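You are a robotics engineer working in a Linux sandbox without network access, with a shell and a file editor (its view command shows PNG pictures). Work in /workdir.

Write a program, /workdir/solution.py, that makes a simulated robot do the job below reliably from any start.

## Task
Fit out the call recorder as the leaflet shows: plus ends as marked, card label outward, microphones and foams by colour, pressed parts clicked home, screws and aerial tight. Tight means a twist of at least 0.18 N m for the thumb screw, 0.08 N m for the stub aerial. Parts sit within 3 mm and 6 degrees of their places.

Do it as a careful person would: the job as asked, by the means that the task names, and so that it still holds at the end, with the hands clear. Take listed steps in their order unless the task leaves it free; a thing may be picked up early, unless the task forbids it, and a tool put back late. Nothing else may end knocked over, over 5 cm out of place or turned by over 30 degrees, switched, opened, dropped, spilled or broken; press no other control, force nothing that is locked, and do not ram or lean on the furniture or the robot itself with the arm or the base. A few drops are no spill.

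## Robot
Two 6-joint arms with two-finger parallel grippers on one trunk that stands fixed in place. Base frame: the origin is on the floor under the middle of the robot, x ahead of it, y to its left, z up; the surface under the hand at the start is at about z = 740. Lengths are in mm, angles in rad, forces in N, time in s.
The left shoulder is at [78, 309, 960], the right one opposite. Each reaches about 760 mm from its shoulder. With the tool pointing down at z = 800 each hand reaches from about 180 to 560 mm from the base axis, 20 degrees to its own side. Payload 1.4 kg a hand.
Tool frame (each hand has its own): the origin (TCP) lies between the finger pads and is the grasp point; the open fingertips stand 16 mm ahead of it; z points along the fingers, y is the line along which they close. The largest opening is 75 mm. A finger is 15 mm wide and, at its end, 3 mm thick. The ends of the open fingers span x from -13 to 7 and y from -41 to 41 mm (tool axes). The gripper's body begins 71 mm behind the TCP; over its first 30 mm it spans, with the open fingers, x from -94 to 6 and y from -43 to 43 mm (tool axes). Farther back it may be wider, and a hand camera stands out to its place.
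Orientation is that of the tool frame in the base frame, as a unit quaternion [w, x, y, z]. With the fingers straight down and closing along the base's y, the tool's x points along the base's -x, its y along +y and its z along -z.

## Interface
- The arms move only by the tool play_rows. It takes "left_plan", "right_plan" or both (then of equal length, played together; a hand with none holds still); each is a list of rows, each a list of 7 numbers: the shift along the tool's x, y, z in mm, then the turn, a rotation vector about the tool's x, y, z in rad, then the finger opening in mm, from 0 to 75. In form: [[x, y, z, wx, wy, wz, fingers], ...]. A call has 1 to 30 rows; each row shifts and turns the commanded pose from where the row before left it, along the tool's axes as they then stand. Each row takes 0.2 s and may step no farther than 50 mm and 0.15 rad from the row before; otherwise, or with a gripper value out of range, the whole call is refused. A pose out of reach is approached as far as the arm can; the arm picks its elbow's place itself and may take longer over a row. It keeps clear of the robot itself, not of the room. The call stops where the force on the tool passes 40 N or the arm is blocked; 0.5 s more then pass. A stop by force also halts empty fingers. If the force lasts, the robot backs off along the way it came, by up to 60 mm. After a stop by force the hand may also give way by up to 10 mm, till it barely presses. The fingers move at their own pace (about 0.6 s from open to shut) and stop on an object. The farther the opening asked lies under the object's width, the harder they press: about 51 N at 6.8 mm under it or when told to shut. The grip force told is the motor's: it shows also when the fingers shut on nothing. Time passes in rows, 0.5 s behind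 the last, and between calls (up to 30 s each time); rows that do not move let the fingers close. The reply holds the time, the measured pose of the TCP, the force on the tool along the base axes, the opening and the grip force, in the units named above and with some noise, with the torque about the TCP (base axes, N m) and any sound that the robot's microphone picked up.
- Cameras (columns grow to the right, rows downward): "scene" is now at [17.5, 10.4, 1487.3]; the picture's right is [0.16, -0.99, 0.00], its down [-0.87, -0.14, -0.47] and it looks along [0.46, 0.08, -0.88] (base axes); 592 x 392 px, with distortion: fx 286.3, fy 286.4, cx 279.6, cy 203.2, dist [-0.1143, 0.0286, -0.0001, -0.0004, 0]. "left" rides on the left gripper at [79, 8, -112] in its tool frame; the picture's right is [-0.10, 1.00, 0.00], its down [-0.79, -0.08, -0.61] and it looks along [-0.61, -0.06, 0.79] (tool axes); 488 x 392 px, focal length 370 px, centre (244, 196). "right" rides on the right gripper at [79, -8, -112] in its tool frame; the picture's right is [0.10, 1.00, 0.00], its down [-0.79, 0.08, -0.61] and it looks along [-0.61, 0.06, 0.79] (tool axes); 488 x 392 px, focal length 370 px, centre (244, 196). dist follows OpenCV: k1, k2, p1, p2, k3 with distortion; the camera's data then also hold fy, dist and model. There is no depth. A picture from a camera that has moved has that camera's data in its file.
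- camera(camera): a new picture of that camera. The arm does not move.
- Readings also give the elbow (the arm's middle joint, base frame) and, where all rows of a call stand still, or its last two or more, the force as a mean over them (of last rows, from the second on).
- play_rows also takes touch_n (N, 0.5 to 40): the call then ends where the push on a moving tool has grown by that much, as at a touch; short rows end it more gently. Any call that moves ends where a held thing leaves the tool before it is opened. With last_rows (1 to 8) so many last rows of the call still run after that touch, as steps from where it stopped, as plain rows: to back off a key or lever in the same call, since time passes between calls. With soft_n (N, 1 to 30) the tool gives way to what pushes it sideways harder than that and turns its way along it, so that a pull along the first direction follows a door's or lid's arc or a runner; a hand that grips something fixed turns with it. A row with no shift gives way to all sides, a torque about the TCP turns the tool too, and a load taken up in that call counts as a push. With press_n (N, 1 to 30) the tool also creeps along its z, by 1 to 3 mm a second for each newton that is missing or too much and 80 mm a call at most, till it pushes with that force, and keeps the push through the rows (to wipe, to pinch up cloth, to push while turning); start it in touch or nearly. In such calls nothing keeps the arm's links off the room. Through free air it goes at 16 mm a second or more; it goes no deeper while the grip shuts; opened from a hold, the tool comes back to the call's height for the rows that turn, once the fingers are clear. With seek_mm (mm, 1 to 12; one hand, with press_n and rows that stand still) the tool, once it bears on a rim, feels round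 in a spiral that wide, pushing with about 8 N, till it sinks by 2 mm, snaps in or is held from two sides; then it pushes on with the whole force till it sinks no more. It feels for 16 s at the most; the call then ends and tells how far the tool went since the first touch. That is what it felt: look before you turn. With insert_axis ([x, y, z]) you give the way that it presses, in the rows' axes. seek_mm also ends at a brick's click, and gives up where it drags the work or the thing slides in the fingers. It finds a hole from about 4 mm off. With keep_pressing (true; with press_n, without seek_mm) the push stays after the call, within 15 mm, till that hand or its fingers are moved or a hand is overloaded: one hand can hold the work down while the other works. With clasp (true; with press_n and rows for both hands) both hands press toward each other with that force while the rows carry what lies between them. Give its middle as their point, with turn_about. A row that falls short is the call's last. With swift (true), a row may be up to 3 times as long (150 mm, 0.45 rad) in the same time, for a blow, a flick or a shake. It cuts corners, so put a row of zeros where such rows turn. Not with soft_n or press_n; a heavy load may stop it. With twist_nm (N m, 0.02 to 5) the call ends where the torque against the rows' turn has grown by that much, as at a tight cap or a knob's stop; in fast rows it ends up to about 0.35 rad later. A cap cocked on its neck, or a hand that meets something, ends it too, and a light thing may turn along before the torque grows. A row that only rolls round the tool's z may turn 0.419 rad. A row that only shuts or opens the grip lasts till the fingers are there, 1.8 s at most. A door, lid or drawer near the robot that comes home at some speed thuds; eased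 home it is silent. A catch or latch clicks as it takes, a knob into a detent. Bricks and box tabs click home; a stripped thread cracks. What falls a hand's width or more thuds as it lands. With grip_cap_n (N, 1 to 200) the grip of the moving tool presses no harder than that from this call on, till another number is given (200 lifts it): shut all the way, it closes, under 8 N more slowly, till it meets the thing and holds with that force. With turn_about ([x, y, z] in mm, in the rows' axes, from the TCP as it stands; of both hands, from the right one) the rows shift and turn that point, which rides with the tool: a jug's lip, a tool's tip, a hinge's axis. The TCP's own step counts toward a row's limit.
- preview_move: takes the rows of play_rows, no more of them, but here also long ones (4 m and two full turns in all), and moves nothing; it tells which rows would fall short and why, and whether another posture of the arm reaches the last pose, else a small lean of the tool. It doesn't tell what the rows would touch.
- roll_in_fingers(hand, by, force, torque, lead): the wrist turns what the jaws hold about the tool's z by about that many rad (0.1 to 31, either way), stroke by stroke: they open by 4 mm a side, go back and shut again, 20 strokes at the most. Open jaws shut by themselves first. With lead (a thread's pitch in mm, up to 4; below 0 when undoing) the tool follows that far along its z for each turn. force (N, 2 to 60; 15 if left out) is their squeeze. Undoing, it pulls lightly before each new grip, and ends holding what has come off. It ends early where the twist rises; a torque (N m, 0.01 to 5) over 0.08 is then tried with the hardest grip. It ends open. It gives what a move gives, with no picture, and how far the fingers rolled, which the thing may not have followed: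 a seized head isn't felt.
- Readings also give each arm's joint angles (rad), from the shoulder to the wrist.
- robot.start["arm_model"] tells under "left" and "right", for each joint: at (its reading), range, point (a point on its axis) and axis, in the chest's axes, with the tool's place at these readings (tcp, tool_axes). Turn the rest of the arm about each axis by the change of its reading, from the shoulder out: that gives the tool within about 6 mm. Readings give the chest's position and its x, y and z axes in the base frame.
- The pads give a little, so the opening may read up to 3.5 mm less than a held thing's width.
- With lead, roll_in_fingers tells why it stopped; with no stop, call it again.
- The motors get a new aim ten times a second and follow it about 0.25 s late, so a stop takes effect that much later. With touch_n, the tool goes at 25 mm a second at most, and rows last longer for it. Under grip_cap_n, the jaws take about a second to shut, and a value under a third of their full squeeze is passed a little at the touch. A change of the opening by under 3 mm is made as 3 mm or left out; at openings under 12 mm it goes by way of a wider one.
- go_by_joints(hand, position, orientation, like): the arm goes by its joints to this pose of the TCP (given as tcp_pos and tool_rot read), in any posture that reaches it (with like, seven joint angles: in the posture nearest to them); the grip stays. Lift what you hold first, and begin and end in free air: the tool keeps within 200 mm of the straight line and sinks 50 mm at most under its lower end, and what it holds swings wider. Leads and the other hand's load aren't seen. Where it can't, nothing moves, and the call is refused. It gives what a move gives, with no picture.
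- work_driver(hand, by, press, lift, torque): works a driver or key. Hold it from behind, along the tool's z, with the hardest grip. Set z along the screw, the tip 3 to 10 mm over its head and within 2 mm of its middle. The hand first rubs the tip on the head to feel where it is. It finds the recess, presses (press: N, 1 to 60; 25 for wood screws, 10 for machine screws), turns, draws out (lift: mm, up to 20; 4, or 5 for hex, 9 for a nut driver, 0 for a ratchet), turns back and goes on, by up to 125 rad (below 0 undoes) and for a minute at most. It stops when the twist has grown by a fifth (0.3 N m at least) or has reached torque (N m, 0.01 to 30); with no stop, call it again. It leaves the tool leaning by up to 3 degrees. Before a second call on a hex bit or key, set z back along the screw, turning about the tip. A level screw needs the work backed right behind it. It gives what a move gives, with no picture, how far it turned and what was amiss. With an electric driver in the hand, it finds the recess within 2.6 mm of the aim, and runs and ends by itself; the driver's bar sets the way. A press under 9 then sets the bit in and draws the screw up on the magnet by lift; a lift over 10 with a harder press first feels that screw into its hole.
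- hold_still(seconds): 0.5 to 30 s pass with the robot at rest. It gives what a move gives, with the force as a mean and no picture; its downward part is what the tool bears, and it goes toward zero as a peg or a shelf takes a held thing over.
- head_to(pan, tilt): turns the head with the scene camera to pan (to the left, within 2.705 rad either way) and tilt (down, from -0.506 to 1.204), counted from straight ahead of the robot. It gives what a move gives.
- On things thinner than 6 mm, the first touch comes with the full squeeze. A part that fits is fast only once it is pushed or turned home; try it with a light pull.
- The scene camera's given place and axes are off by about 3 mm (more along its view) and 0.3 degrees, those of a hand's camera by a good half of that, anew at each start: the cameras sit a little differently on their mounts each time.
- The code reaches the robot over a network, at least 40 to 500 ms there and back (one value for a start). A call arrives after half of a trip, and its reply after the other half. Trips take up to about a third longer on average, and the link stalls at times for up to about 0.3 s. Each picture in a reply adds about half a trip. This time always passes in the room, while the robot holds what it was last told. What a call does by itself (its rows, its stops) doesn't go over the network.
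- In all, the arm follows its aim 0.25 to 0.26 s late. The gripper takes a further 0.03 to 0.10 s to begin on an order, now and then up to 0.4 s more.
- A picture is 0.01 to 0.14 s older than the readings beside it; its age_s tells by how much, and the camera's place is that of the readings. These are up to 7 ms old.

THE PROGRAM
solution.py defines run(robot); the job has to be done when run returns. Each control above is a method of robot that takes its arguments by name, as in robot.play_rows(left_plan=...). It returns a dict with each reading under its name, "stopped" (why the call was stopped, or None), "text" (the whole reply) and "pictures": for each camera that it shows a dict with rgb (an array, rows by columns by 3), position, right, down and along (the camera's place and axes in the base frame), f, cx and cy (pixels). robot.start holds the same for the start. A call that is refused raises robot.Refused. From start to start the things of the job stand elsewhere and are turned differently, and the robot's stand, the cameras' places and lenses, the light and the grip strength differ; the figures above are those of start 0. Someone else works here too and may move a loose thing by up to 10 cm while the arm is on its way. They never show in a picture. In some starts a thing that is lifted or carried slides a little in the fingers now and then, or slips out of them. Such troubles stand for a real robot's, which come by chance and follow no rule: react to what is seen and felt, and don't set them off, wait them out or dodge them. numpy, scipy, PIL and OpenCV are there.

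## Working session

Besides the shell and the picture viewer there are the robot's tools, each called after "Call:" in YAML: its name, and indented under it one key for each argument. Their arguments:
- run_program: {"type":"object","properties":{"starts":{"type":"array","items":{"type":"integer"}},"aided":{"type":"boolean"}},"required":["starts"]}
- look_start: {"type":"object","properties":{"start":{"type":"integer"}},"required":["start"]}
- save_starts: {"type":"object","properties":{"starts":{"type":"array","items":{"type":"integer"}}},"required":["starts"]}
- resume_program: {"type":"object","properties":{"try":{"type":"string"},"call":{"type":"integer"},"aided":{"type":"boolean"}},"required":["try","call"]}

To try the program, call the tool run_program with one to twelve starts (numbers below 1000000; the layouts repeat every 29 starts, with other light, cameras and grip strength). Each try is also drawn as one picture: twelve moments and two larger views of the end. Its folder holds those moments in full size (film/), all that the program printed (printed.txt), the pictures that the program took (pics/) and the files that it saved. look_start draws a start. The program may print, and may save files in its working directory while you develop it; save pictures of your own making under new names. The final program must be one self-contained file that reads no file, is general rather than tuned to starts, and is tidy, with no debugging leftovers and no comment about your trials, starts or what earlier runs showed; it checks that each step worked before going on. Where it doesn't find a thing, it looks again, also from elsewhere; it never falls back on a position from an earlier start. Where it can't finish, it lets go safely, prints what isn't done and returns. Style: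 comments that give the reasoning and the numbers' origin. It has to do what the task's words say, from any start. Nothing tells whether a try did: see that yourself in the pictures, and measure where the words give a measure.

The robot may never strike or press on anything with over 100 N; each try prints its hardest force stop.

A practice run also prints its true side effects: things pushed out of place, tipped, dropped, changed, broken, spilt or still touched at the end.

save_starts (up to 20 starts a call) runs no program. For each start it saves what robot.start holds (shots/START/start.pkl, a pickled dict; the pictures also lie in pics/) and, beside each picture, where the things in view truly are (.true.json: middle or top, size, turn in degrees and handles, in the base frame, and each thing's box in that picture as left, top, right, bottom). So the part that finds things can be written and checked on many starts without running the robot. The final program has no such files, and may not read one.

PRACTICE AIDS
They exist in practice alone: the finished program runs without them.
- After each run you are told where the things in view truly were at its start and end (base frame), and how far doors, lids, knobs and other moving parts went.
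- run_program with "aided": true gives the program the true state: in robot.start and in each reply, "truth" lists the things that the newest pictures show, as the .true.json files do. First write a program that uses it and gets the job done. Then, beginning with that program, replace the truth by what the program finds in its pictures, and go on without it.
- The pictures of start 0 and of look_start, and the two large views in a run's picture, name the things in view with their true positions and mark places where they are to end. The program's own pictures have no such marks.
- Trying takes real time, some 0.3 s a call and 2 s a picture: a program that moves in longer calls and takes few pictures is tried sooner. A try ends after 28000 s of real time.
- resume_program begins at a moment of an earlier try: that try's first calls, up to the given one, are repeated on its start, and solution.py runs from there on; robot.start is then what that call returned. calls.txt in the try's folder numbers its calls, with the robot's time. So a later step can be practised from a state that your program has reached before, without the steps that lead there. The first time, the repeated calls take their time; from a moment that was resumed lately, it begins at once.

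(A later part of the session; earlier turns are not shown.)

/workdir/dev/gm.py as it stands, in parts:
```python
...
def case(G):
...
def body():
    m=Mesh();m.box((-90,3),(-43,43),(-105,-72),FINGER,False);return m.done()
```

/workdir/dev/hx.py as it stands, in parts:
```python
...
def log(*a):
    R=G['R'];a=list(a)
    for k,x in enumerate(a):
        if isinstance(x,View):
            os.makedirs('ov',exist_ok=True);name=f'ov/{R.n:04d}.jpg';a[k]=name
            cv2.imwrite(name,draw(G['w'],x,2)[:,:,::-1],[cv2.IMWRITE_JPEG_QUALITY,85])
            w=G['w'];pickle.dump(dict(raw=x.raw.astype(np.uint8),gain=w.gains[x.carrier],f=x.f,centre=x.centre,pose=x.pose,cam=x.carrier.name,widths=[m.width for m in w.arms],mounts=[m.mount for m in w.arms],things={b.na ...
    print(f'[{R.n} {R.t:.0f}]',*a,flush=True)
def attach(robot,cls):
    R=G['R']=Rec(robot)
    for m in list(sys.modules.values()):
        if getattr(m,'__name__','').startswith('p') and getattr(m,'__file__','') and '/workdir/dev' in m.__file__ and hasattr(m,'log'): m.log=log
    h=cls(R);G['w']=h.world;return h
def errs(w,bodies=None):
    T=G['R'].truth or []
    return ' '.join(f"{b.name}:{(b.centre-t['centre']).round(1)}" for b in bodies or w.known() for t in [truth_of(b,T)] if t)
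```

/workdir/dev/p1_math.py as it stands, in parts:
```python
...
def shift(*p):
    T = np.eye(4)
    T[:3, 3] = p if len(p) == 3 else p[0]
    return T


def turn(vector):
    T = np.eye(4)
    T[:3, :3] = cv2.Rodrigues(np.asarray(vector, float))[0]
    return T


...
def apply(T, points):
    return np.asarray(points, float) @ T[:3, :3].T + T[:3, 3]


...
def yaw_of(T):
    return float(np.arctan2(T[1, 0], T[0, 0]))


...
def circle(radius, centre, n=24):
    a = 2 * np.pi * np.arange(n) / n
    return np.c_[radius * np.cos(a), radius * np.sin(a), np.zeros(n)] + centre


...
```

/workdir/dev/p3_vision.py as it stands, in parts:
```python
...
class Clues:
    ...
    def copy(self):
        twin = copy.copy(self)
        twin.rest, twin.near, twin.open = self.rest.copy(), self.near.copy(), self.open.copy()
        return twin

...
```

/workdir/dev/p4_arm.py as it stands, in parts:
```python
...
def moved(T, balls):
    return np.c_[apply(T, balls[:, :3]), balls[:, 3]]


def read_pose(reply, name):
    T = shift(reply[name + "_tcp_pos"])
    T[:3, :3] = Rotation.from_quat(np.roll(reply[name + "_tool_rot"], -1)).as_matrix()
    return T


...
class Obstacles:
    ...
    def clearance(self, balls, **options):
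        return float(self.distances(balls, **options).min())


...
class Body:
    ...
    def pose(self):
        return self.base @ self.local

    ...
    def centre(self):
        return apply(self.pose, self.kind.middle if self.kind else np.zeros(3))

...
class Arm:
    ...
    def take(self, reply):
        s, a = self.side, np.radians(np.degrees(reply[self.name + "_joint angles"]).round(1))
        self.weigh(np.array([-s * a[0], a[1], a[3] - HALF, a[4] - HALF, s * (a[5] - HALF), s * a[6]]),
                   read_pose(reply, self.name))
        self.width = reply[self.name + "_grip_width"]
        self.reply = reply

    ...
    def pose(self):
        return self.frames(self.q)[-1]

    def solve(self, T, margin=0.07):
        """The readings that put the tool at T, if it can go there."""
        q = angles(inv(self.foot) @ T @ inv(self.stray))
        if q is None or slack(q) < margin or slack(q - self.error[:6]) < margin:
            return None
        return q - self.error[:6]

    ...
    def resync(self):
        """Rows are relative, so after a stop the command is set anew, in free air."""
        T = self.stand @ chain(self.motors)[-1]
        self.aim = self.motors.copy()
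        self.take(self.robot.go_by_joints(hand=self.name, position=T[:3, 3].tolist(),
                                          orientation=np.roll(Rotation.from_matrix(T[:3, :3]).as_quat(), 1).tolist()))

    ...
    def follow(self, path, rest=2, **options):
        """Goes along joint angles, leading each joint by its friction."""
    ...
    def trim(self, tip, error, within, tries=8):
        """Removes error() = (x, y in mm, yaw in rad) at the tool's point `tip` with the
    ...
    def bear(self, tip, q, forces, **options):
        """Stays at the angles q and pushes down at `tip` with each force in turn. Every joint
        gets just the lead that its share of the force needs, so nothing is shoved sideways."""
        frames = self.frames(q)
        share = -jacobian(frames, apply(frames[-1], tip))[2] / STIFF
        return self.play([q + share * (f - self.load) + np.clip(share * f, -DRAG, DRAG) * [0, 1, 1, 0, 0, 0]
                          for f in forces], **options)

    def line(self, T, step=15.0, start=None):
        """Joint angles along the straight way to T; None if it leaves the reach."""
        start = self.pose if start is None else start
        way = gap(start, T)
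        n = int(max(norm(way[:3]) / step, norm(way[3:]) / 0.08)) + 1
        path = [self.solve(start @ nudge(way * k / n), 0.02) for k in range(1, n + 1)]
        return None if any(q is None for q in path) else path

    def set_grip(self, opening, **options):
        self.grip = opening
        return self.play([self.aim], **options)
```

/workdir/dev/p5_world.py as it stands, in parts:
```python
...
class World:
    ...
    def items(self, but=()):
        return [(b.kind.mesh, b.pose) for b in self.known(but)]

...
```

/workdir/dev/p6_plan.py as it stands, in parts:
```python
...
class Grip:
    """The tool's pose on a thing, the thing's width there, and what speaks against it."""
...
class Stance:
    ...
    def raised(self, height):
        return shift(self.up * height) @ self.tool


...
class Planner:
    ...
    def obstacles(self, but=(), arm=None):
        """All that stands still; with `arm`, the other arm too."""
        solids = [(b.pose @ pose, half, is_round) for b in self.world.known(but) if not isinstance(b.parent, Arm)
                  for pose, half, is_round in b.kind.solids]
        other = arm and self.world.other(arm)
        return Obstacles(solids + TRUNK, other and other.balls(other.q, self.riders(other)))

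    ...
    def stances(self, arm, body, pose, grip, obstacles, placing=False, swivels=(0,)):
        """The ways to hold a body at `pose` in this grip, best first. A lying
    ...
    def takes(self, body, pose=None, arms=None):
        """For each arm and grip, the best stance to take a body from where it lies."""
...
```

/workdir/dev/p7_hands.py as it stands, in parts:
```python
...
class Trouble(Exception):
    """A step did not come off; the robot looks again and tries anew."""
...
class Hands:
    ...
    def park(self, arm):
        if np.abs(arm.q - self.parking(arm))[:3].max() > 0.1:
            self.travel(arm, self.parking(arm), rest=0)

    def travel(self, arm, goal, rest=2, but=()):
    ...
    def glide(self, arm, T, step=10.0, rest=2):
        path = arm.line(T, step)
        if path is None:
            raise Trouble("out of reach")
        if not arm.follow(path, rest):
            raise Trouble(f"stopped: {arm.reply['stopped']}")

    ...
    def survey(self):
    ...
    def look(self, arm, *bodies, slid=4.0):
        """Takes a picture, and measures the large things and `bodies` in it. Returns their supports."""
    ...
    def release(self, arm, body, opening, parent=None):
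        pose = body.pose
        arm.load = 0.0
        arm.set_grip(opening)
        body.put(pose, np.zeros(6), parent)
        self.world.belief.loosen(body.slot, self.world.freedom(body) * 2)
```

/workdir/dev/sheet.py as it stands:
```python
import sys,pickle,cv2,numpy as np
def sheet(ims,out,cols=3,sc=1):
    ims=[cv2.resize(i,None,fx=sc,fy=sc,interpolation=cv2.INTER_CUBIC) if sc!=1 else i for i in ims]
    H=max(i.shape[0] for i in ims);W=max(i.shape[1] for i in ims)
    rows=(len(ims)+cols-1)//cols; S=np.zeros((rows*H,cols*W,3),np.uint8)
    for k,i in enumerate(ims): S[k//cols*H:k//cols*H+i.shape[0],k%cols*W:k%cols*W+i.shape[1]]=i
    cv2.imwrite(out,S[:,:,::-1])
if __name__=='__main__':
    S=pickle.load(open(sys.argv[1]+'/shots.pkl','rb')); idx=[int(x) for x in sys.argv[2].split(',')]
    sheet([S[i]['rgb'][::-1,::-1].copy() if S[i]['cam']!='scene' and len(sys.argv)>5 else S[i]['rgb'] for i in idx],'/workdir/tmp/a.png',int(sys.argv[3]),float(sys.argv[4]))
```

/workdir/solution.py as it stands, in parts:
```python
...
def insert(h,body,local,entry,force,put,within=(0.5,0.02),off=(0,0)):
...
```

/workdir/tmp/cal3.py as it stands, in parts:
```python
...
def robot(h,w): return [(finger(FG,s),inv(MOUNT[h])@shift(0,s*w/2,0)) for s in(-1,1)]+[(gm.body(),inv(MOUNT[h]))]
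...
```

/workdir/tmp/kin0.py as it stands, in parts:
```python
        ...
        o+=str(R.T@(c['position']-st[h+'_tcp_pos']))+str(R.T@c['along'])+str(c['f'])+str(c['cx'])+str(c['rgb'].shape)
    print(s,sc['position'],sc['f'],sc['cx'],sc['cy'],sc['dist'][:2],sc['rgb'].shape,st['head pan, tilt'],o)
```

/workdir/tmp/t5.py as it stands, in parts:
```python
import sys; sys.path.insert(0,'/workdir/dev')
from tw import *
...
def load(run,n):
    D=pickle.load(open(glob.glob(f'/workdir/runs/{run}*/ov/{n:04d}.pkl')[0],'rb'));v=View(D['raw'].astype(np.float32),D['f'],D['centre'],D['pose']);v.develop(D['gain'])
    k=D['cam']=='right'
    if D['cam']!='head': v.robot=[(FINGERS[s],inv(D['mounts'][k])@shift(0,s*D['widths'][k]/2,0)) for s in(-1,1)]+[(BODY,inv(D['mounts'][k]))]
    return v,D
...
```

```bash
cd /workdir && python - <<'E'
import pickle
T=pickle.load(open('tmp/truth9.pkl','rb'))
print(type(T), list(T)[:12])
k=list(T)[0]; print(type(T[k]), T[k] if not isinstance(T[k],dict) else {a:type(b) for a,b in T[k].items()})
E
```

```text
<class 'dict'> [29, 32, 34, 36, 38, 41, 43, 46, 49, 52, 54, 56]
<class 'tuple'> ([{'name': 'recorder case', 'centre': [685.0, -21.0, 764.0], 'size': [230.0, 162.0, 49.0], 'yaw': 86.0, 'tilt': 0, 'foot_top_z': [740.0, 789.0]}, {'name': 'drier canister', 'centre': [427.0, 339.0, 749.0], 'size': [19.0, 19.0, 30.0], 'yaw': 90.0, 'tilt': 90, 'foot_top_z': [737.0, 762.0]}, {'name': 'recorder lid', 'centre': [714.0, 382.0, 760.0], 'size': [230.0, 120.0, 41.0], 'yaw': -74.0, 'tilt': 0, 'foot_top_z': [740.0, 781.0]}, {'name': 'recorder cell', 'centre': [358.0, 112.0, 753.0], 'size': [48.0, 26.0, 26.0], 'yaw': 44.0, 'tilt': 0, 'foot_top_z': [740.0, 766.0]}, {'name': 'recorder cell', 'centre': [480.0, 444.0, 753.0], 'size': [48.0, 26.0, 26.0], 'yaw': 117.0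, 'tilt': 0, 'foot_top_z': [740.0, 766.0]}, {'name': 'recorder cell', 'centre': [281.0, 269.0, 753.0], 'size': [48.0, 26.0, 26.0], 'yaw': 139.0, 'tilt': 0, 'foot_top_z': [740.0, 766.0]}, {'name': 'recorder cell', 'centre': [448.0, -53.0, 753.0], 'size': [48.0, 26.0, 26.0], 'yaw': 129.0, 'tilt': 0, 'foot_top_z': [740.0, 766.0]}, {'name': 'memory card', 'centre': [480.0, 343.0, 765.0], 'size': [24.0, 2.0, 32.0], 'yaw': -90.0, 'tilt': 0, 'foot_top_z': [749.0, 781.0]}, {'name': 'thumb screw', 'centre': [332.0, -227.0, 753.0], 'size': [25.0, 25.0, 46.0], 'yaw': 68.0, 'tilt': 90, 'foot_top_z': [740.0, 765.0]}, {'name': 'thumb screw', 'centre': [266.0, -215.0, 749.0], 'size': [25.0, 25.0, 46.0], 'yaw': 66.0, 'tilt': 72, 'foot_top_z': [730.0, 768.0]}, {'name': 'stub aerial', 'centre': [535.0, -334.0, 804.0], 'size': [21.0, 21.0, 69.0], 'yaw': -93.0, 'tilt': 0, 'foot_top_z': [770.0, 839.0]}, {'name': 'red microphone', 'centre': [622.0, -176.0, 750.0], 'size': [21.0, 21.0, 65.0], 'yaw': 161.0, 'tilt': 94, 'foot_top_z': [736.0, 765.0]}, {'name': 'yellow microphone', 'centre': [537.0, -229.0, 790.0], 'size': [21.0, 21.0, 65.0], 'yaw': -93.0, 'tilt': 0, 'foot_top_z': [758.0, 823.0]}, {'name': 'red foam windshield', 'centre': [477.0, -166.0, 790.0], 'size': [32.0, 32.0, 40.0], 'yaw': -93.0, 'tilt': 0, 'foot_top_z': [770.0, 810.0]}, {'name': 'yellow foam windshield', 'centre': [474.0, -226.0, 790.0], 'size': [32.0, 32.0, 40.0], 'yaw': -93.0, 'tilt': 0, 'foot_top_z': [770.0, 810.0]}, {'name': 'cell board', 'centre': [515.0, 265.0, 750.0], 'size': [220.0, 130.0, 21.0], 'yaw': -90.0, 'tilt': 0, 'foot_top_z': [740.0, 761.0]}, {'name': 'drilled block', 'centre': [506.0, -258.0, 759.0], 'size': [240.0, 120.0, 38.0], 'yaw': -93.0, 'tilt': 0, 'foot_top_z': [740.0, 778.0]}], {'case': array([[ 7.04721395e-02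, -9.97513748e-01,  8.48885639e-08,
         6.84993440e+02],
       [ 9.97513748e-01,  7.04721395e-02, -5.90628150e-08,
        -2.10219382e+01],
       [ 5.29336912e-08,  8.88397925e-08,  1.00000000e+00,
         7.39999999e+02],
       [ 0.00000000e+00,  0.00000000e+00,  0.00000000e+00,
         1.00000000e+00]]), 'lid': array([[ 2.75692641e-01,  9.61245841e-01,  2.96582759e-08,
         7.13952021e+02],
       [-9.61245841e-01,  2.75692641e-01,  5.71203623e-09,
         3.81984271e+02],
       [-2.68589734e-09, -3.00836607e-08,  1.00000000e+00,
         7.39999979e+02],
       [ 0.00000000e+00,  0.00000000e+00,  0.00000000e+00,
         1.00000000e+00]]), 'block': array([[-5.15366907e-02,  9.98671102e-01, -8.05446886e-08,
         5.06040079e+02],
       [-9.98671102e-01, -5.15366907e-02,  1.62690884e-08,
        -2.58039169e+02],
       [ 1.20964617e-08,  8.12761079e-08,  1.00000000e+00,
         7.40000019e+02],
       [ 0.00000000e+00,  0.00000000e+00,  0.00000000e+00,
         1.00000000e+00]]), 'board': array([[ 3.32185915e-04,  9.99999945e-01,  3.69295789e-08,
         5.15002719e+02],
       [-9.99999945e-01,  3.32185915e-04, -6.60479848e-08,
         2.65094152e+02],
       [-6.60602486e-08, -3.69076366e-08,  1.00000000e+00,
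         7.40000013e+02],
       [ 0.00000000e+00,  0.00000000e+00,  0.00000000e+00,
         1.00000000e+00]]), 'red foam': array([[-5.23359562e-02,  9.98629535e-01,  0.00000000e+00,
         4.77000000e+02],
       [-9.98629535e-01, -5.23359562e-02,  0.00000000e+00,
        -1.66000000e+02],
       [ 0.00000000e+00,  0.00000000e+00,  1.00000000e+00,
         7.71500000e+02],
       [ 0.00000000e+00,  0.00000000e+00,  0.00000000e+00,
         1.00000000e+00]]), 'yellow foam': array([[-5.23359562e-02,  9.98629535e-01,  0.00000000e+00,
         4.74000000e+02],
       [-9.98629535e-01, -5.23359562e-02,  0.00000000e+00,
        -2.26000000e+02],
       [ 0.00000000e+00,  0.00000000e+00,  1.00000000e+00,
         7.71500000e+02],
       [ 0.00000000e+00,  0.00000000e+00,  0.00000000e+00,
         1.00000000e+00]]), 'red microphone': array([[ 5.06384777e-02,  6.87766159e-01, -7.24163970e-01,
         6.45607745e+02],
       [ 4.79761420e-02, -7.25932304e-01, -6.86090795e-01,
        -1.53633440e+02],
       [-9.97564050e-01,  0.00000000e+00, -6.97564737e-02,
         7.52274061e+02],
       [ 0.00000000e+00,  0.00000000e+00,  0.00000000e+00,
         1.00000000e+00]]), 'yellow microphone': array([[-5.23359562e-02,  9.98629535e-01,  0.00000000e+00,
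         5.37000000e+02],
       [-9.98629535e-01, -5.23359562e-02,  0.00000000e+00,
        -2.29000000e+02],
       [ 0.00000000e+00,  0.00000000e+00,  1.00000000e+00,
         7.57400000e+02],
       [ 0.00000000e+00,  0.00000000e+00,  0.00000000e+00,
         1.00000000e+00]]), 'cell 1': array([[ 4.40468592e-17, -6.94658370e-01,  7.19339800e-01,
         3.40699878e+02],
       [ 4.25355575e-17,  7.19339800e-01,  6.94658370e-01,
         9.52934662e+01],
       [-1.00000000e+00,  0.00000000e+00,  6.12323400e-17,
         7.53000000e+02],
       [ 0.00000000e+00,  0.00000000e+00,  0.00000000e+00,
         1.00000000e+00]]), 'cell 2': array([[-2.77989006e-17, -8.91006524e-01, -4.53990500e-01,
         4.90918472e+02],
       [ 5.45584144e-17, -4.53990500e-01,  8.91006524e-01,
         4.22571293e+02],
       [-1.00000000e+00,  0.00000000e+00,  6.12323400e-17,
         7.53000000e+02],
       [ 0.00000000e+00,  0.00000000e+00,  0.00000000e+00,
         1.00000000e+00]]), 'cell 3': array([[-4.62126336e-17, -6.56059029e-01, -7.54709580e-01,
         2.99150765e+02],
       [ 4.01720295e-17, -7.54709580e-01,  6.56059029e-01,
         2.53221780e+02],
       [-1.00000000e+00,  0.00000000e+00,  6.12323400e-17,
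         7.53000000e+02],
       [ 0.00000000e+00,  0.00000000e+00,  0.00000000e+00,
         1.00000000e+00]]), 'cell 4': array([[-3.85347601e-17, -7.77145961e-01, -6.29320391e-01,
         4.63135155e+02],
       [ 4.75864657e-17, -6.29320391e-01,  7.77145961e-01,
        -7.16903604e+01],
       [-1.00000000e+00,  0.00000000e+00,  6.12323400e-17,
         7.53000000e+02],
       [ 0.00000000e+00,  0.00000000e+00,  0.00000000e+00,
         1.00000000e+00]]), 'aerial': array([[-5.23359562e-02,  9.98629535e-01,  0.00000000e+00,
         5.35000000e+02],
       [-9.98629535e-01, -5.23359562e-02,  0.00000000e+00,
        -3.34000000e+02],
       [ 0.00000000e+00,  0.00000000e+00,  1.00000000e+00,
         7.69850000e+02],
       [ 0.00000000e+00,  0.00000000e+00,  0.00000000e+00,
         1.00000000e+00]]), 'screw 1': array([[-3.00198173e-17,  8.71575772e-01, -4.90260821e-01,
         3.43226973e+02],
       [-5.33686240e-17, -4.90260821e-01, -8.71575772e-01,
        -2.07040915e+02],
       [-1.00000000e+00,  0.00000000e+00,  6.12323400e-17,
         7.53000000e+02],
       [ 0.00000000e+00,  0.00000000e+00,  0.00000000e+00,
         1.00000000e+00]]), 'screw 2': array([[-1.51498925e-01,  8.71575772e-01, -4.66265749e-01,
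         2.76677486e+02],
       [-2.69331726e-01, -4.90260821e-01, -8.28917818e-01,
        -1.96017782e+02],
       [-9.51056516e-01,  0.00000000e+00,  3.09016994e-01,
         7.41923511e+02],
       [ 0.00000000e+00,  0.00000000e+00,  0.00000000e+00,
         1.00000000e+00]]), 'card': array([[ 6.123234e-17,  1.000000e+00,  0.000000e+00,  4.800000e+02],
       [-1.000000e+00,  6.123234e-17,  0.000000e+00,  3.430000e+02],
       [ 0.000000e+00,  0.000000e+00,  1.000000e+00,  7.490000e+02],
       [ 0.000000e+00,  0.000000e+00,  0.000000e+00,  1.000000e+00]]), 'drier': array([[-6.11279251e-17,  5.83741434e-02, -9.98294776e-01,
         4.41724848e+02],
       [-3.57438540e-18, -9.98294776e-01, -5.83741434e-02,
         3.39861019e+02],
       [-1.00000000e+00,  0.00000000e+00,  6.12323400e-17,
         7.49000000e+02],
       [ 0.00000000e+00,  0.00000000e+00,  0.00000000e+00,
         1.00000000e+00]])}, array([[-2.30646744e-03, -8.57318843e-01,  5.14780615e-01,
         2.21752223e+01],
       [-9.99997335e-01,  1.92469344e-03, -1.27507781e-03,
        -7.48462932e-01],
       [ 1.02353363e-04, -5.14782184e-01, -8.57320997e-01,
         1.48941415e+03],
       [ 0.00000000e+00,  0.00000000e+00,  0.00000000e+00,
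         1.00000000e+00]]))
```

```bash
cd /workdir && cat > tmp/maps.py <<'E'
import sys,json,glob; sys.path.insert(0,'/workdir/dev')
import numpy as np,cv2
from sheet import sheet
COL={'case':(60,110,40),'lid':(110,160,90),'block':(200,160,100),'board':(230,200,150),'cell':(30,60,200),'screw':(0,0,0),'aerial':(150,0,150),'card':(0,200,255),'canister':(255,120,0)}
ims=[]
for s in range(29):
    T={}
    for f in glob.glob(f'/workdir/shots/{s}/pics/*.true.json'):
        for t in json.load(open(f))['things']: T[t['name'],tuple(t['centre'])]=t
    sc=.3;im=np.full((int(720*sc),int(1300*sc),3),245,np.uint8)
    px=lambda p:(int((650-p[1])*sc),int((860-p[0])*sc))
    for y in(300,-300):
        for r in (520,690): cv2.circle(im,px((60,y)),int(r*sc),(210,210,210),1)
    for t in sorted(T.values(),key=lambda t:-t['size'][0]):
        n=t['name'];c=COL.get(n.split()[-1],(220,0,0) if 'red' in n else (220,190,0))
        if t['size'][0]>100:
            a=np.radians(t['yaw']);R=np.array([[np.cos(a),np.sin(a)],[-np.sin(a),np.cos(a)]])
            P=np.array([(-1,-1),(1,-1),(1,1),(-1,1)])*np.array(t['size'][:2])/2@R+t['centre'][:2]
            cv2.fillPoly(im,[np.array([px(p) for p in P])],c)
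            if 'case' in n: cv2.line(im,px(np.array([-100,62])@R+t['centre'][:2]),px(np.array([100,62])@R+t['centre'][:2]),(20,50,10),8)
        else:
            lying=t['tilt']>30 or 'cell' in n
            cv2.circle(im,px(t['centre']),4,c,-1 if lying else 1,cv2.LINE_AA)
    cv2.putText(im,f'{s} ({len(T)})',(3,14),0,.5,(0,0,0),1);cv2.rectangle(im,(0,0),(im.shape[1]-1,im.shape[0]-1),(0,0,0),1);ims.append(im)
sheet(ims,'/workdir/tmp/a.png',5)
E
python tmp/maps.py
```

```text
(no output)
```

View /workdir/tmp/a.png

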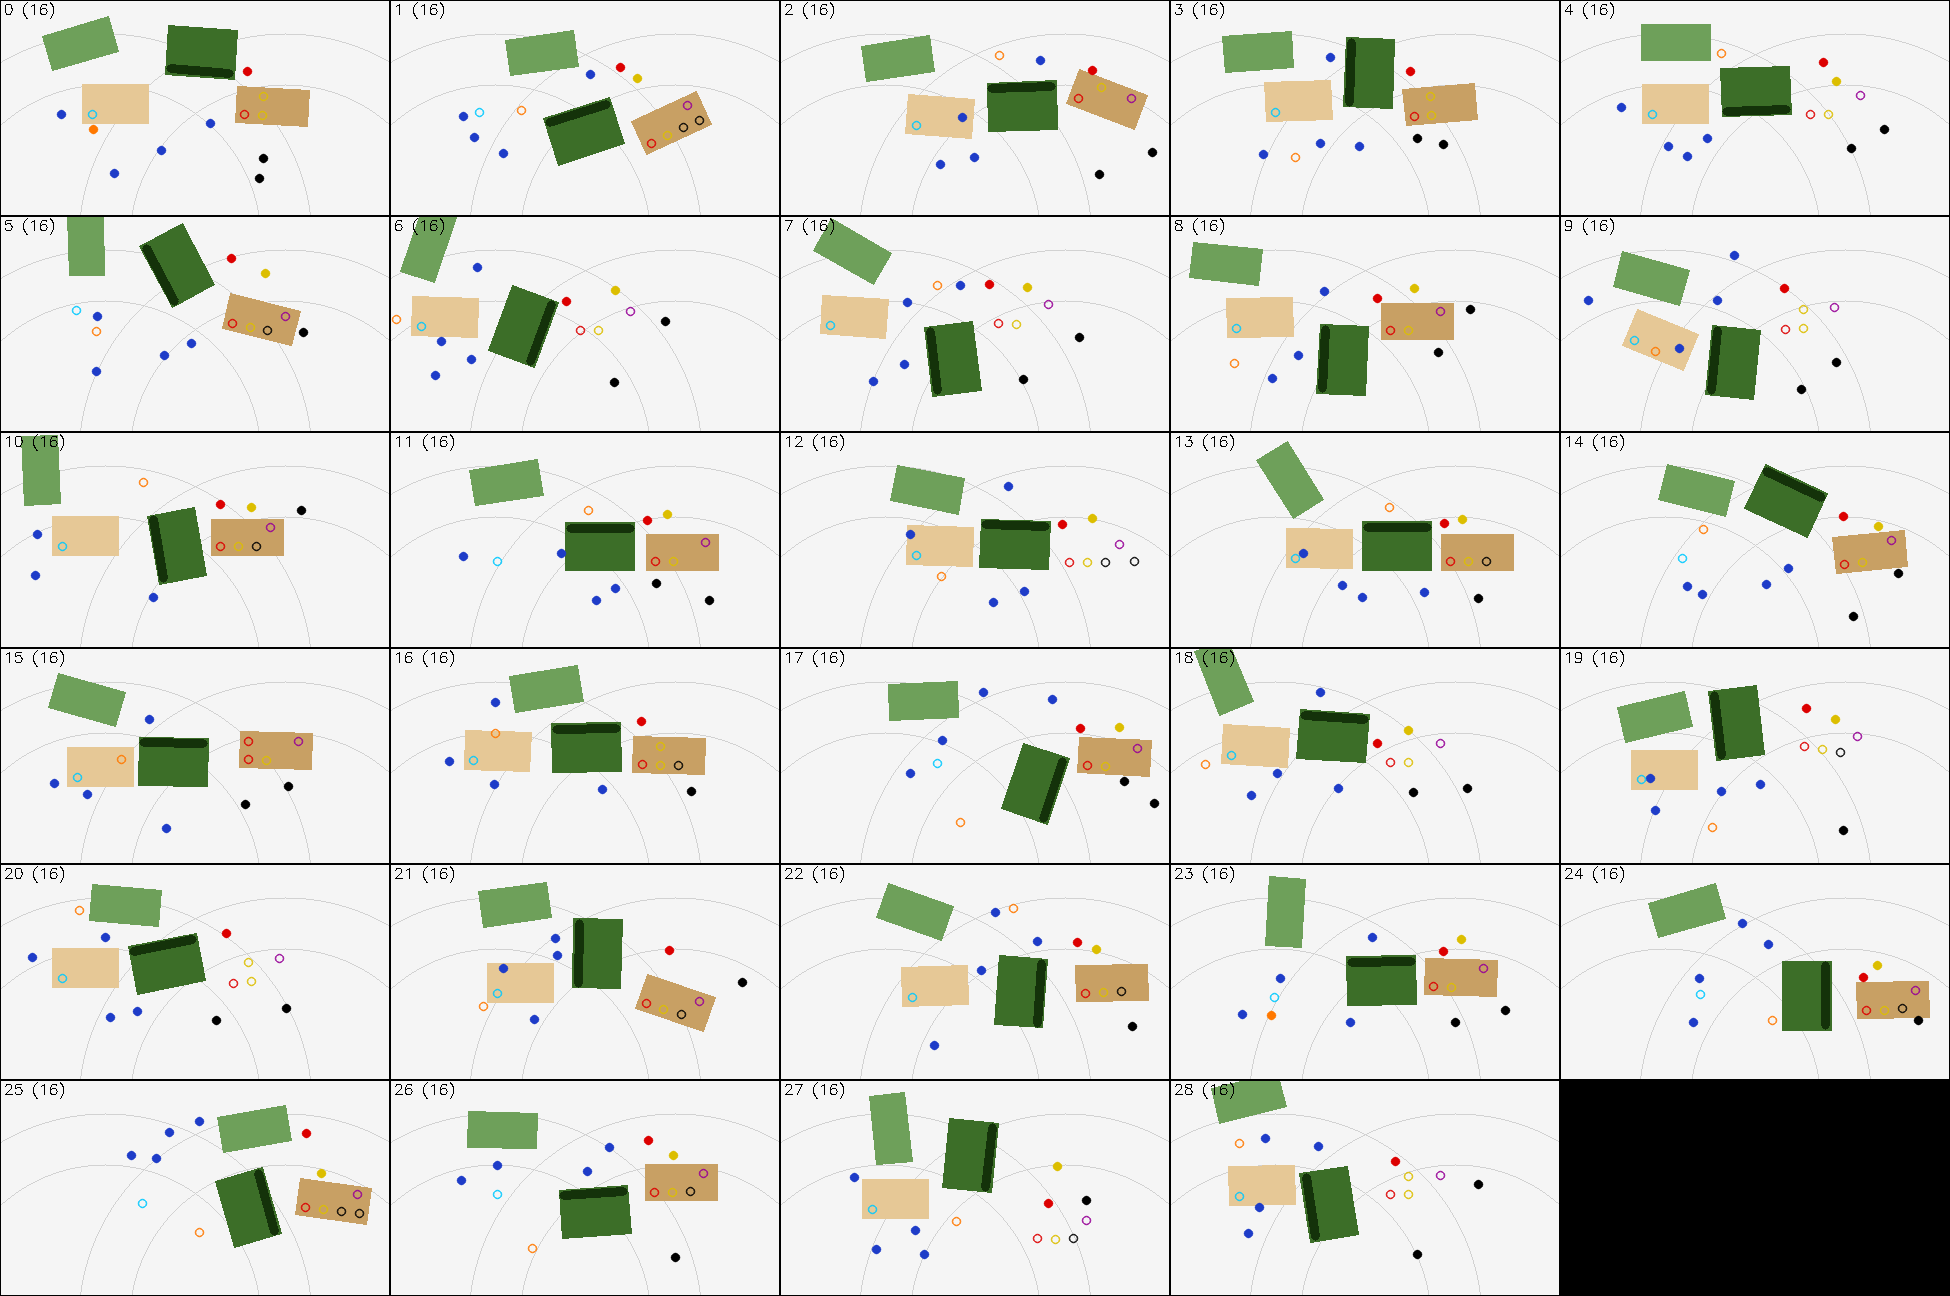

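```bash
cd /workdir && python - <<'E'
import json,glob,numpy as np
for s in range(29):
    T={}
    for f in glob.glob(f'shots/{s}/pics/*.true.json'):
        for t in json.load(open(f))['things']: T[t['name']]=t
    l=T['recorder lid'];c=T['recorder case']
    d=min(np.hypot(l['centre'][0]-60,l['centre'][1]-y) for y in(300,-300));y=300 if l['centre'][1]>0 else -300
    az=np.degrees(np.arctan2(l['centre'][1]-y,l['centre'][0]-60))
    print(s,'lid',l['centre'][:2],'d',round(d),'rel yaw',round((l['yaw']-az+90)%180-90),'| case',c['centre'][:2],c['yaw'])
E
cat > solution.py <<'E'
import sys; sys.path.insert(0,'/workdir/dev')
from hx import *
def best_plan(h,body,goal,arms=None,steep=False):
    p=h.planner;takes=p.takes(body,arms=arms);ob=p.obstacles([body]);out=[]
    for (arm,g),s in takes.items():
        if g.fits:
            t=p.stances(arm,body,goal,g,ob,placing=True)
            if t: out.append((s.cost+t[0].cost,s,t[0]))
    return min(out,key=lambda o:o[0]) if out else None
def F(arm): return np.array(arm.reply[arm.name+'_force']),np.array(arm.reply[arm.name+'_torque'])
def rel(w,body,local): return apply(inv(w.case.pose),apply(body.pose,np.zeros(3)))-local[:3,3]
def seat(h,arm,body,local,entry,width,within=(0.5,0.01),off=(0,0),down=None):
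    w=h.world;kind=body.kind
    st=h.planner.stances(arm,body,w.case.pose@local,Grip(inv(body.local),width),h.planner.obstacles([body]),placing=True)
    if not st: raise Trouble('no put stance')
    spin=inv(w.case.pose@local)@st[0].tool@body.local
    tool=lambda:w.case.pose@local@spin@inv(body.local)
    h.travel(arm,arm.solve(shift(0,0,entry+28)@tool()))
    h.look(arm,w.case,body,slid=2);log('in hand',gap(np.eye(4),body.local),errs(w,[w.case,body]))
    h.glide(arm,shift(0,0,entry+10)@tool());h.glide(arm,shift(0,0,entry+3)@tool(),3)
    h.look(arm,w.case,body,slid=1);log('in hand',gap(np.eye(4),body.local),errs(w,[w.case,body]))
    tip=body.local[:3,3]
    def error():
        G=w.case.pose@local@spin;goal=G[:3,3]+(*off,0);now=body.pose[:3,3];way=arm.arc(tip)[0]
        e=goal-now-way*max(now[2]-goal[2]-entry+1,0)
        yaw=np.cross(body.pose[:3,0],G[:3,0])[2] if kind.turns else 0
        log('  err',e[:2],round(yaw,3),'h',round(now[2]-goal[2],1),'tilt',body.pose[:2,2]);return np.r_[e[:2],yaw]
    arm.trim(tip,error,within)
    arm.dip(tip,rel(w,body,local)[2]-entry+2.5);log('dipped',rel(w,body,local),*F(arm))
    for z in np.arange(entry-5,(down or 0)-.1,-4):
        h.glide(arm,shift(*off,z)@tool(),3,1);log('glided',z,rel(w,body,local),*F(arm))
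        if rel(w,body,local)[2]>z+4: break
    return tip,shift(*off,rel(w,body,local)[2]-1)@tool()
def press(h,arm,body,local,forces):
    w=h.world;tip=body.local[:3,3];q=arm.q.copy()
    for f in forces:
        arm.bear(tip,q,[f-2,f,f,f]);log('bear',f,rel(w,body,local),*F(arm),arm.reply['stopped'])
    arm.bear(tip,q,[forces[-1]*.6,forces[-1]*.3,0,0]);log('eased',rel(w,body,local))
def leave(h,arm,body,local,width):
    w=h.world
    h.release(arm,body,min(width+8,75),w.case);h.glide(arm,shift(0,0,30)@arm.pose);arm.set_grip(70)
    h.look(arm,w.case,body,slid=3);log('after',rel(w,body,local),body.pose[:3,2],errs(w,[w.case,body]))
def upright(h,body,arm=None):
    t=[s for s in h.planner.takes(body,arms=arm and [arm]).values() if s.tool[2,2]<-.97]
    if not t: raise Trouble('no upright')
    return min(t,key=lambda s:s.cost)
def say(r): log('REPLY',' | '.join(l for l in r['text'].split('\n') if not any(k in l for k in ('joint','elbow','chest','tool_rot','head pan'))))
def twist(h,arm,body,local,torque):
    w=h.world
    for k in range(3):
        r=h.robot.roll_in_fingers(hand=arm.name,by=20,force=15,torque=torque,lead=1.0);arm.take(r);say(r)
        if 'no stop' not in r['text'] and k>0: break
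    arm.grip=arm.width;arm.resync();log('resynced',gap(arm.pose,h.st.tool))
    body.put(w.case.pose@local,np.r_[1,1,4,.02,.02,.02],w.case)
    leave(h,arm,body,local,30)
def guard(h,b,f):
    w=h.world
    try: f()
    except Trouble as e:
        log('TROUBLE',e)
        for a in w.arms:
            if b.parent is a: h.release(a,b,75)
            a.set_grip(75)
            if a.pose[2,3]<930: a.follow([a.q-(0,.2,0,0,0,0)])
def move_case(h):
    w,p=h.world,h.planner;b=w.case;takes=p.takes(b);ob=p.obstacles([b]);out=[]
    log('takes',len(takes))
    for x in (330,360,400):
      for y in (-40,0,40):
        for dy in np.arange(-3,3.2,.4):
            G=shift(x,y,TABLE)@turn(Z*(yaw_of(b.pose)+dy))
            if ob.clearance(moved(G,CASE.balls),table=False)<8: continue
            for (arm,g),s in sorted(takes.items(),key=lambda t:t[1].cost)[:4]:
                t=p.stances(arm,b,G,g,ob,placing=True)
                if t: out.append((s.cost+t[0].cost+x/50+abs(dy)/2,s,t[0],G))
    if not out: raise Trouble('no plan')
    _,s,t,G=min(out,key=lambda o:o[0]);log('plan',s.arm.name,s.grip.width,s.tool[:3,2],t.tool[:3,2],G[:2,3],yaw_of(G))
    s=h.take(b,s);arm=s.arm
    for z in (10,20,30,45,60):
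        h.glide(arm,s.raised(z),5);log('raised',z,gap(s.raised(z),arm.pose),arm.aim-arm.q,*F(arm))
    h.look(arm,b,slid=3);log('in hand',gap(inv(s.grip.pose),b.local),errs(w,[b]))
    arm.take(h.robot.hold_still(seconds=1));log('still',*F(arm))
    arm.load,arm.load_at=3.0,apply(b.local,(0,15,15))
    T=G@inv(b.local);h.travel(arm,arm.solve(shift(0,0,40)@T));log('there',gap(shift(0,0,40)@T,arm.pose),arm.aim-arm.q-arm.sag(arm.q),*F(arm))
    h.glide(arm,shift(0,0,10)@T,8);log('low',gap(shift(0,0,10)@T,arm.pose),*F(arm))
    h.glide(arm,T,3);log('down',gap(T,arm.pose),*F(arm))
    arm.load=0;h.glide(arm,T,3);log('unloaded',gap(T,arm.pose),*F(arm))
    h.release(arm,b,min(s.grip.width+10,75));b.put(G,RESTING*4);h.glide(arm,shift(0,0,50)@arm.pose)
    h.look(arm,b,slid=5);log('after',gap(G,b.pose),errs(w,[b]))
def run(robot):
    h=attach(robot,Hands);w=h.world
    h.survey();log('survey',errs(w))
    if w.case.centre[0]>480: guard(h,w.case,lambda:move_case(h))
    def job(b,local,entry,down,forces=None,torque=None,squeeze=200):
        pl=best_plan(h,b,w.case.pose@local);log('=====',b.name,pl and (pl[0],pl[1].arm.name,pl[1].tool[:3,2],pl[2].tool[:3,2]))
        if not pl: return
        s=h.take(b,pl[1],squeeze);arm=s.arm;h.glide(arm,s.raised(HOVER));log('raised',gap(s.raised(HOVER),arm.pose),*F(arm))
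        seat(h,arm,b,local,entry,s.grip.width,down=down)
        if arm.pose[2,2]>-.96 or torque:
            press(h,arm,b,local,(2,4))
            leave(h,arm,b,local,s.grip.width);s=h.st=h.take(b,upright(h,b),squeeze);arm=s.arm
        if torque: twist(h,arm,b,local,torque)
        else:
            press(h,arm,b,local,forces);leave(h,arm,b,local,s.grip.width)
    guard(h,w.lid,lambda:job(w.lid,shift(0,-21,22),6,0,(3,6,10,15,20,25)))
    if w.lid.parent is w.case:
        for b,xy in zip(w.screws,BOSSES): guard(h,b,lambda:job(b,shift(*xy,22),23,4,torque=.3))
    guard(h,w.aerial,lambda:job(w.aerial,shift(*STUD,40),9,0,torque=.15))
    for c,b in w.microphones.items(): guard(h,b,lambda:job(b,shift(*SOCKETS[c],28),12,0,(3,6,10,15,20,25)))
    for c,b in w.foams.items():
        if w.microphones[c].parent is w.case: guard(h,b,lambda:job(b,shift(*SOCKETS[c],60),33,0,(2,4,6,9,12),squeeze=12))
    for a in w.arms: h.park(a)
E
```

```text
0 lid [714.0, 382.0] d 659 rel yaw -81 | case [685.0, -21.0] 86.0
1 lid [683.0, 143.0] d 642 rel yaw -68 | case [422.0, 4.0] -72.0
2 lid [664.0, 257.0] d 606 rel yaw -77 | case [506.0, -158.0] -88.0
3 lid [687.0, 356.0] d 629 rel yaw 89 | case [616.0, -14.0] -2.0
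4 lid [718.0, 262.0] d 659 rel yaw -87 | case [555.0, -3.0] 92.0
5 lid [777.0, 362.0] d 720 rel yaw -4 | case [694.0, 59.0] 28.0
6 lid [765.0, 522.0] d 739 rel yaw -36 | case [491.0, 205.0] 160.0
7 lid [741.0, 408.0] d 690 rel yaw 51 | case [384.0, 74.0] 7.0
8 lid [701.0, 463.0] d 661 rel yaw 70 | case [380.0, 74.0] -3.0
9 lid [652.0, 346.0] d 594 rel yaw 70 | case [372.0, 74.0] -6.0
10 lid [732.0, 513.0] d 705 rel yaw -15 | case [480.0, 60.0] 10.0
11 lid [691.0, 261.0] d 632 rel yaw -77 | case [478.0, -50.0] -90.0
12 lid [667.0, 158.0] d 623 rel yaw -88 | case [485.0, -133.0] -92.0
13 lid [700.0, 249.0] d 642 rel yaw 37 | case [481.0, -107.0] -90.0
14 lid [665.0, 196.0] d 614 rel yaw 86 | case [629.0, -104.0] -115.0
15 lid [687.0, 360.0] d 630 rel yaw 69 | case [480.0, 72.0] -91.0
16 lid [723.0, 128.0] d 685 rel yaw -66 | case [528.0, -6.0] -89.0
17 lid [683.0, 171.0] d 636 rel yaw -76 | case [408.0, -202.0] 161.0
18 lid [765.0, 471.0] d 725 rel yaw 8 | case [566.0, 107.0] -94.0
19 lid [630.0, 334.0] d 571 rel yaw -80 | case [610.0, 62.0] 7.0
20 lid [723.0, 232.0] d 666 rel yaw -89 | case [528.0, 94.0] -79.0
21 lid [724.0, 234.0] d 667 rel yaw -76 | case [561.0, -41.0] -1.0
22 lid [700.0, 200.0] d 648 rel yaw 80 | case [434.0, -153.0] 176.0
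23 lid [699.0, 265.0] d 640 rel yaw -1 | case [472.0, -55.0] -89.0
24 lid [704.0, 227.0] d 648 rel yaw -68 | case [421.0, -174.0] -180.0
25 lid [696.0, -199.0] d 644 rel yaw -89 | case [435.0, -179.0] -164.0
26 lid [692.0, 275.0] d 632 rel yaw -89 | case [420.0, -34.0] -86.0
27 lid [698.0, 281.0] d 638 rel yaw 8 | case [608.0, 15.0] 174.0
28 lid [802.0, 387.0] d 747 rel yaw -83 | case [446.0, 119.0] 9.0
```

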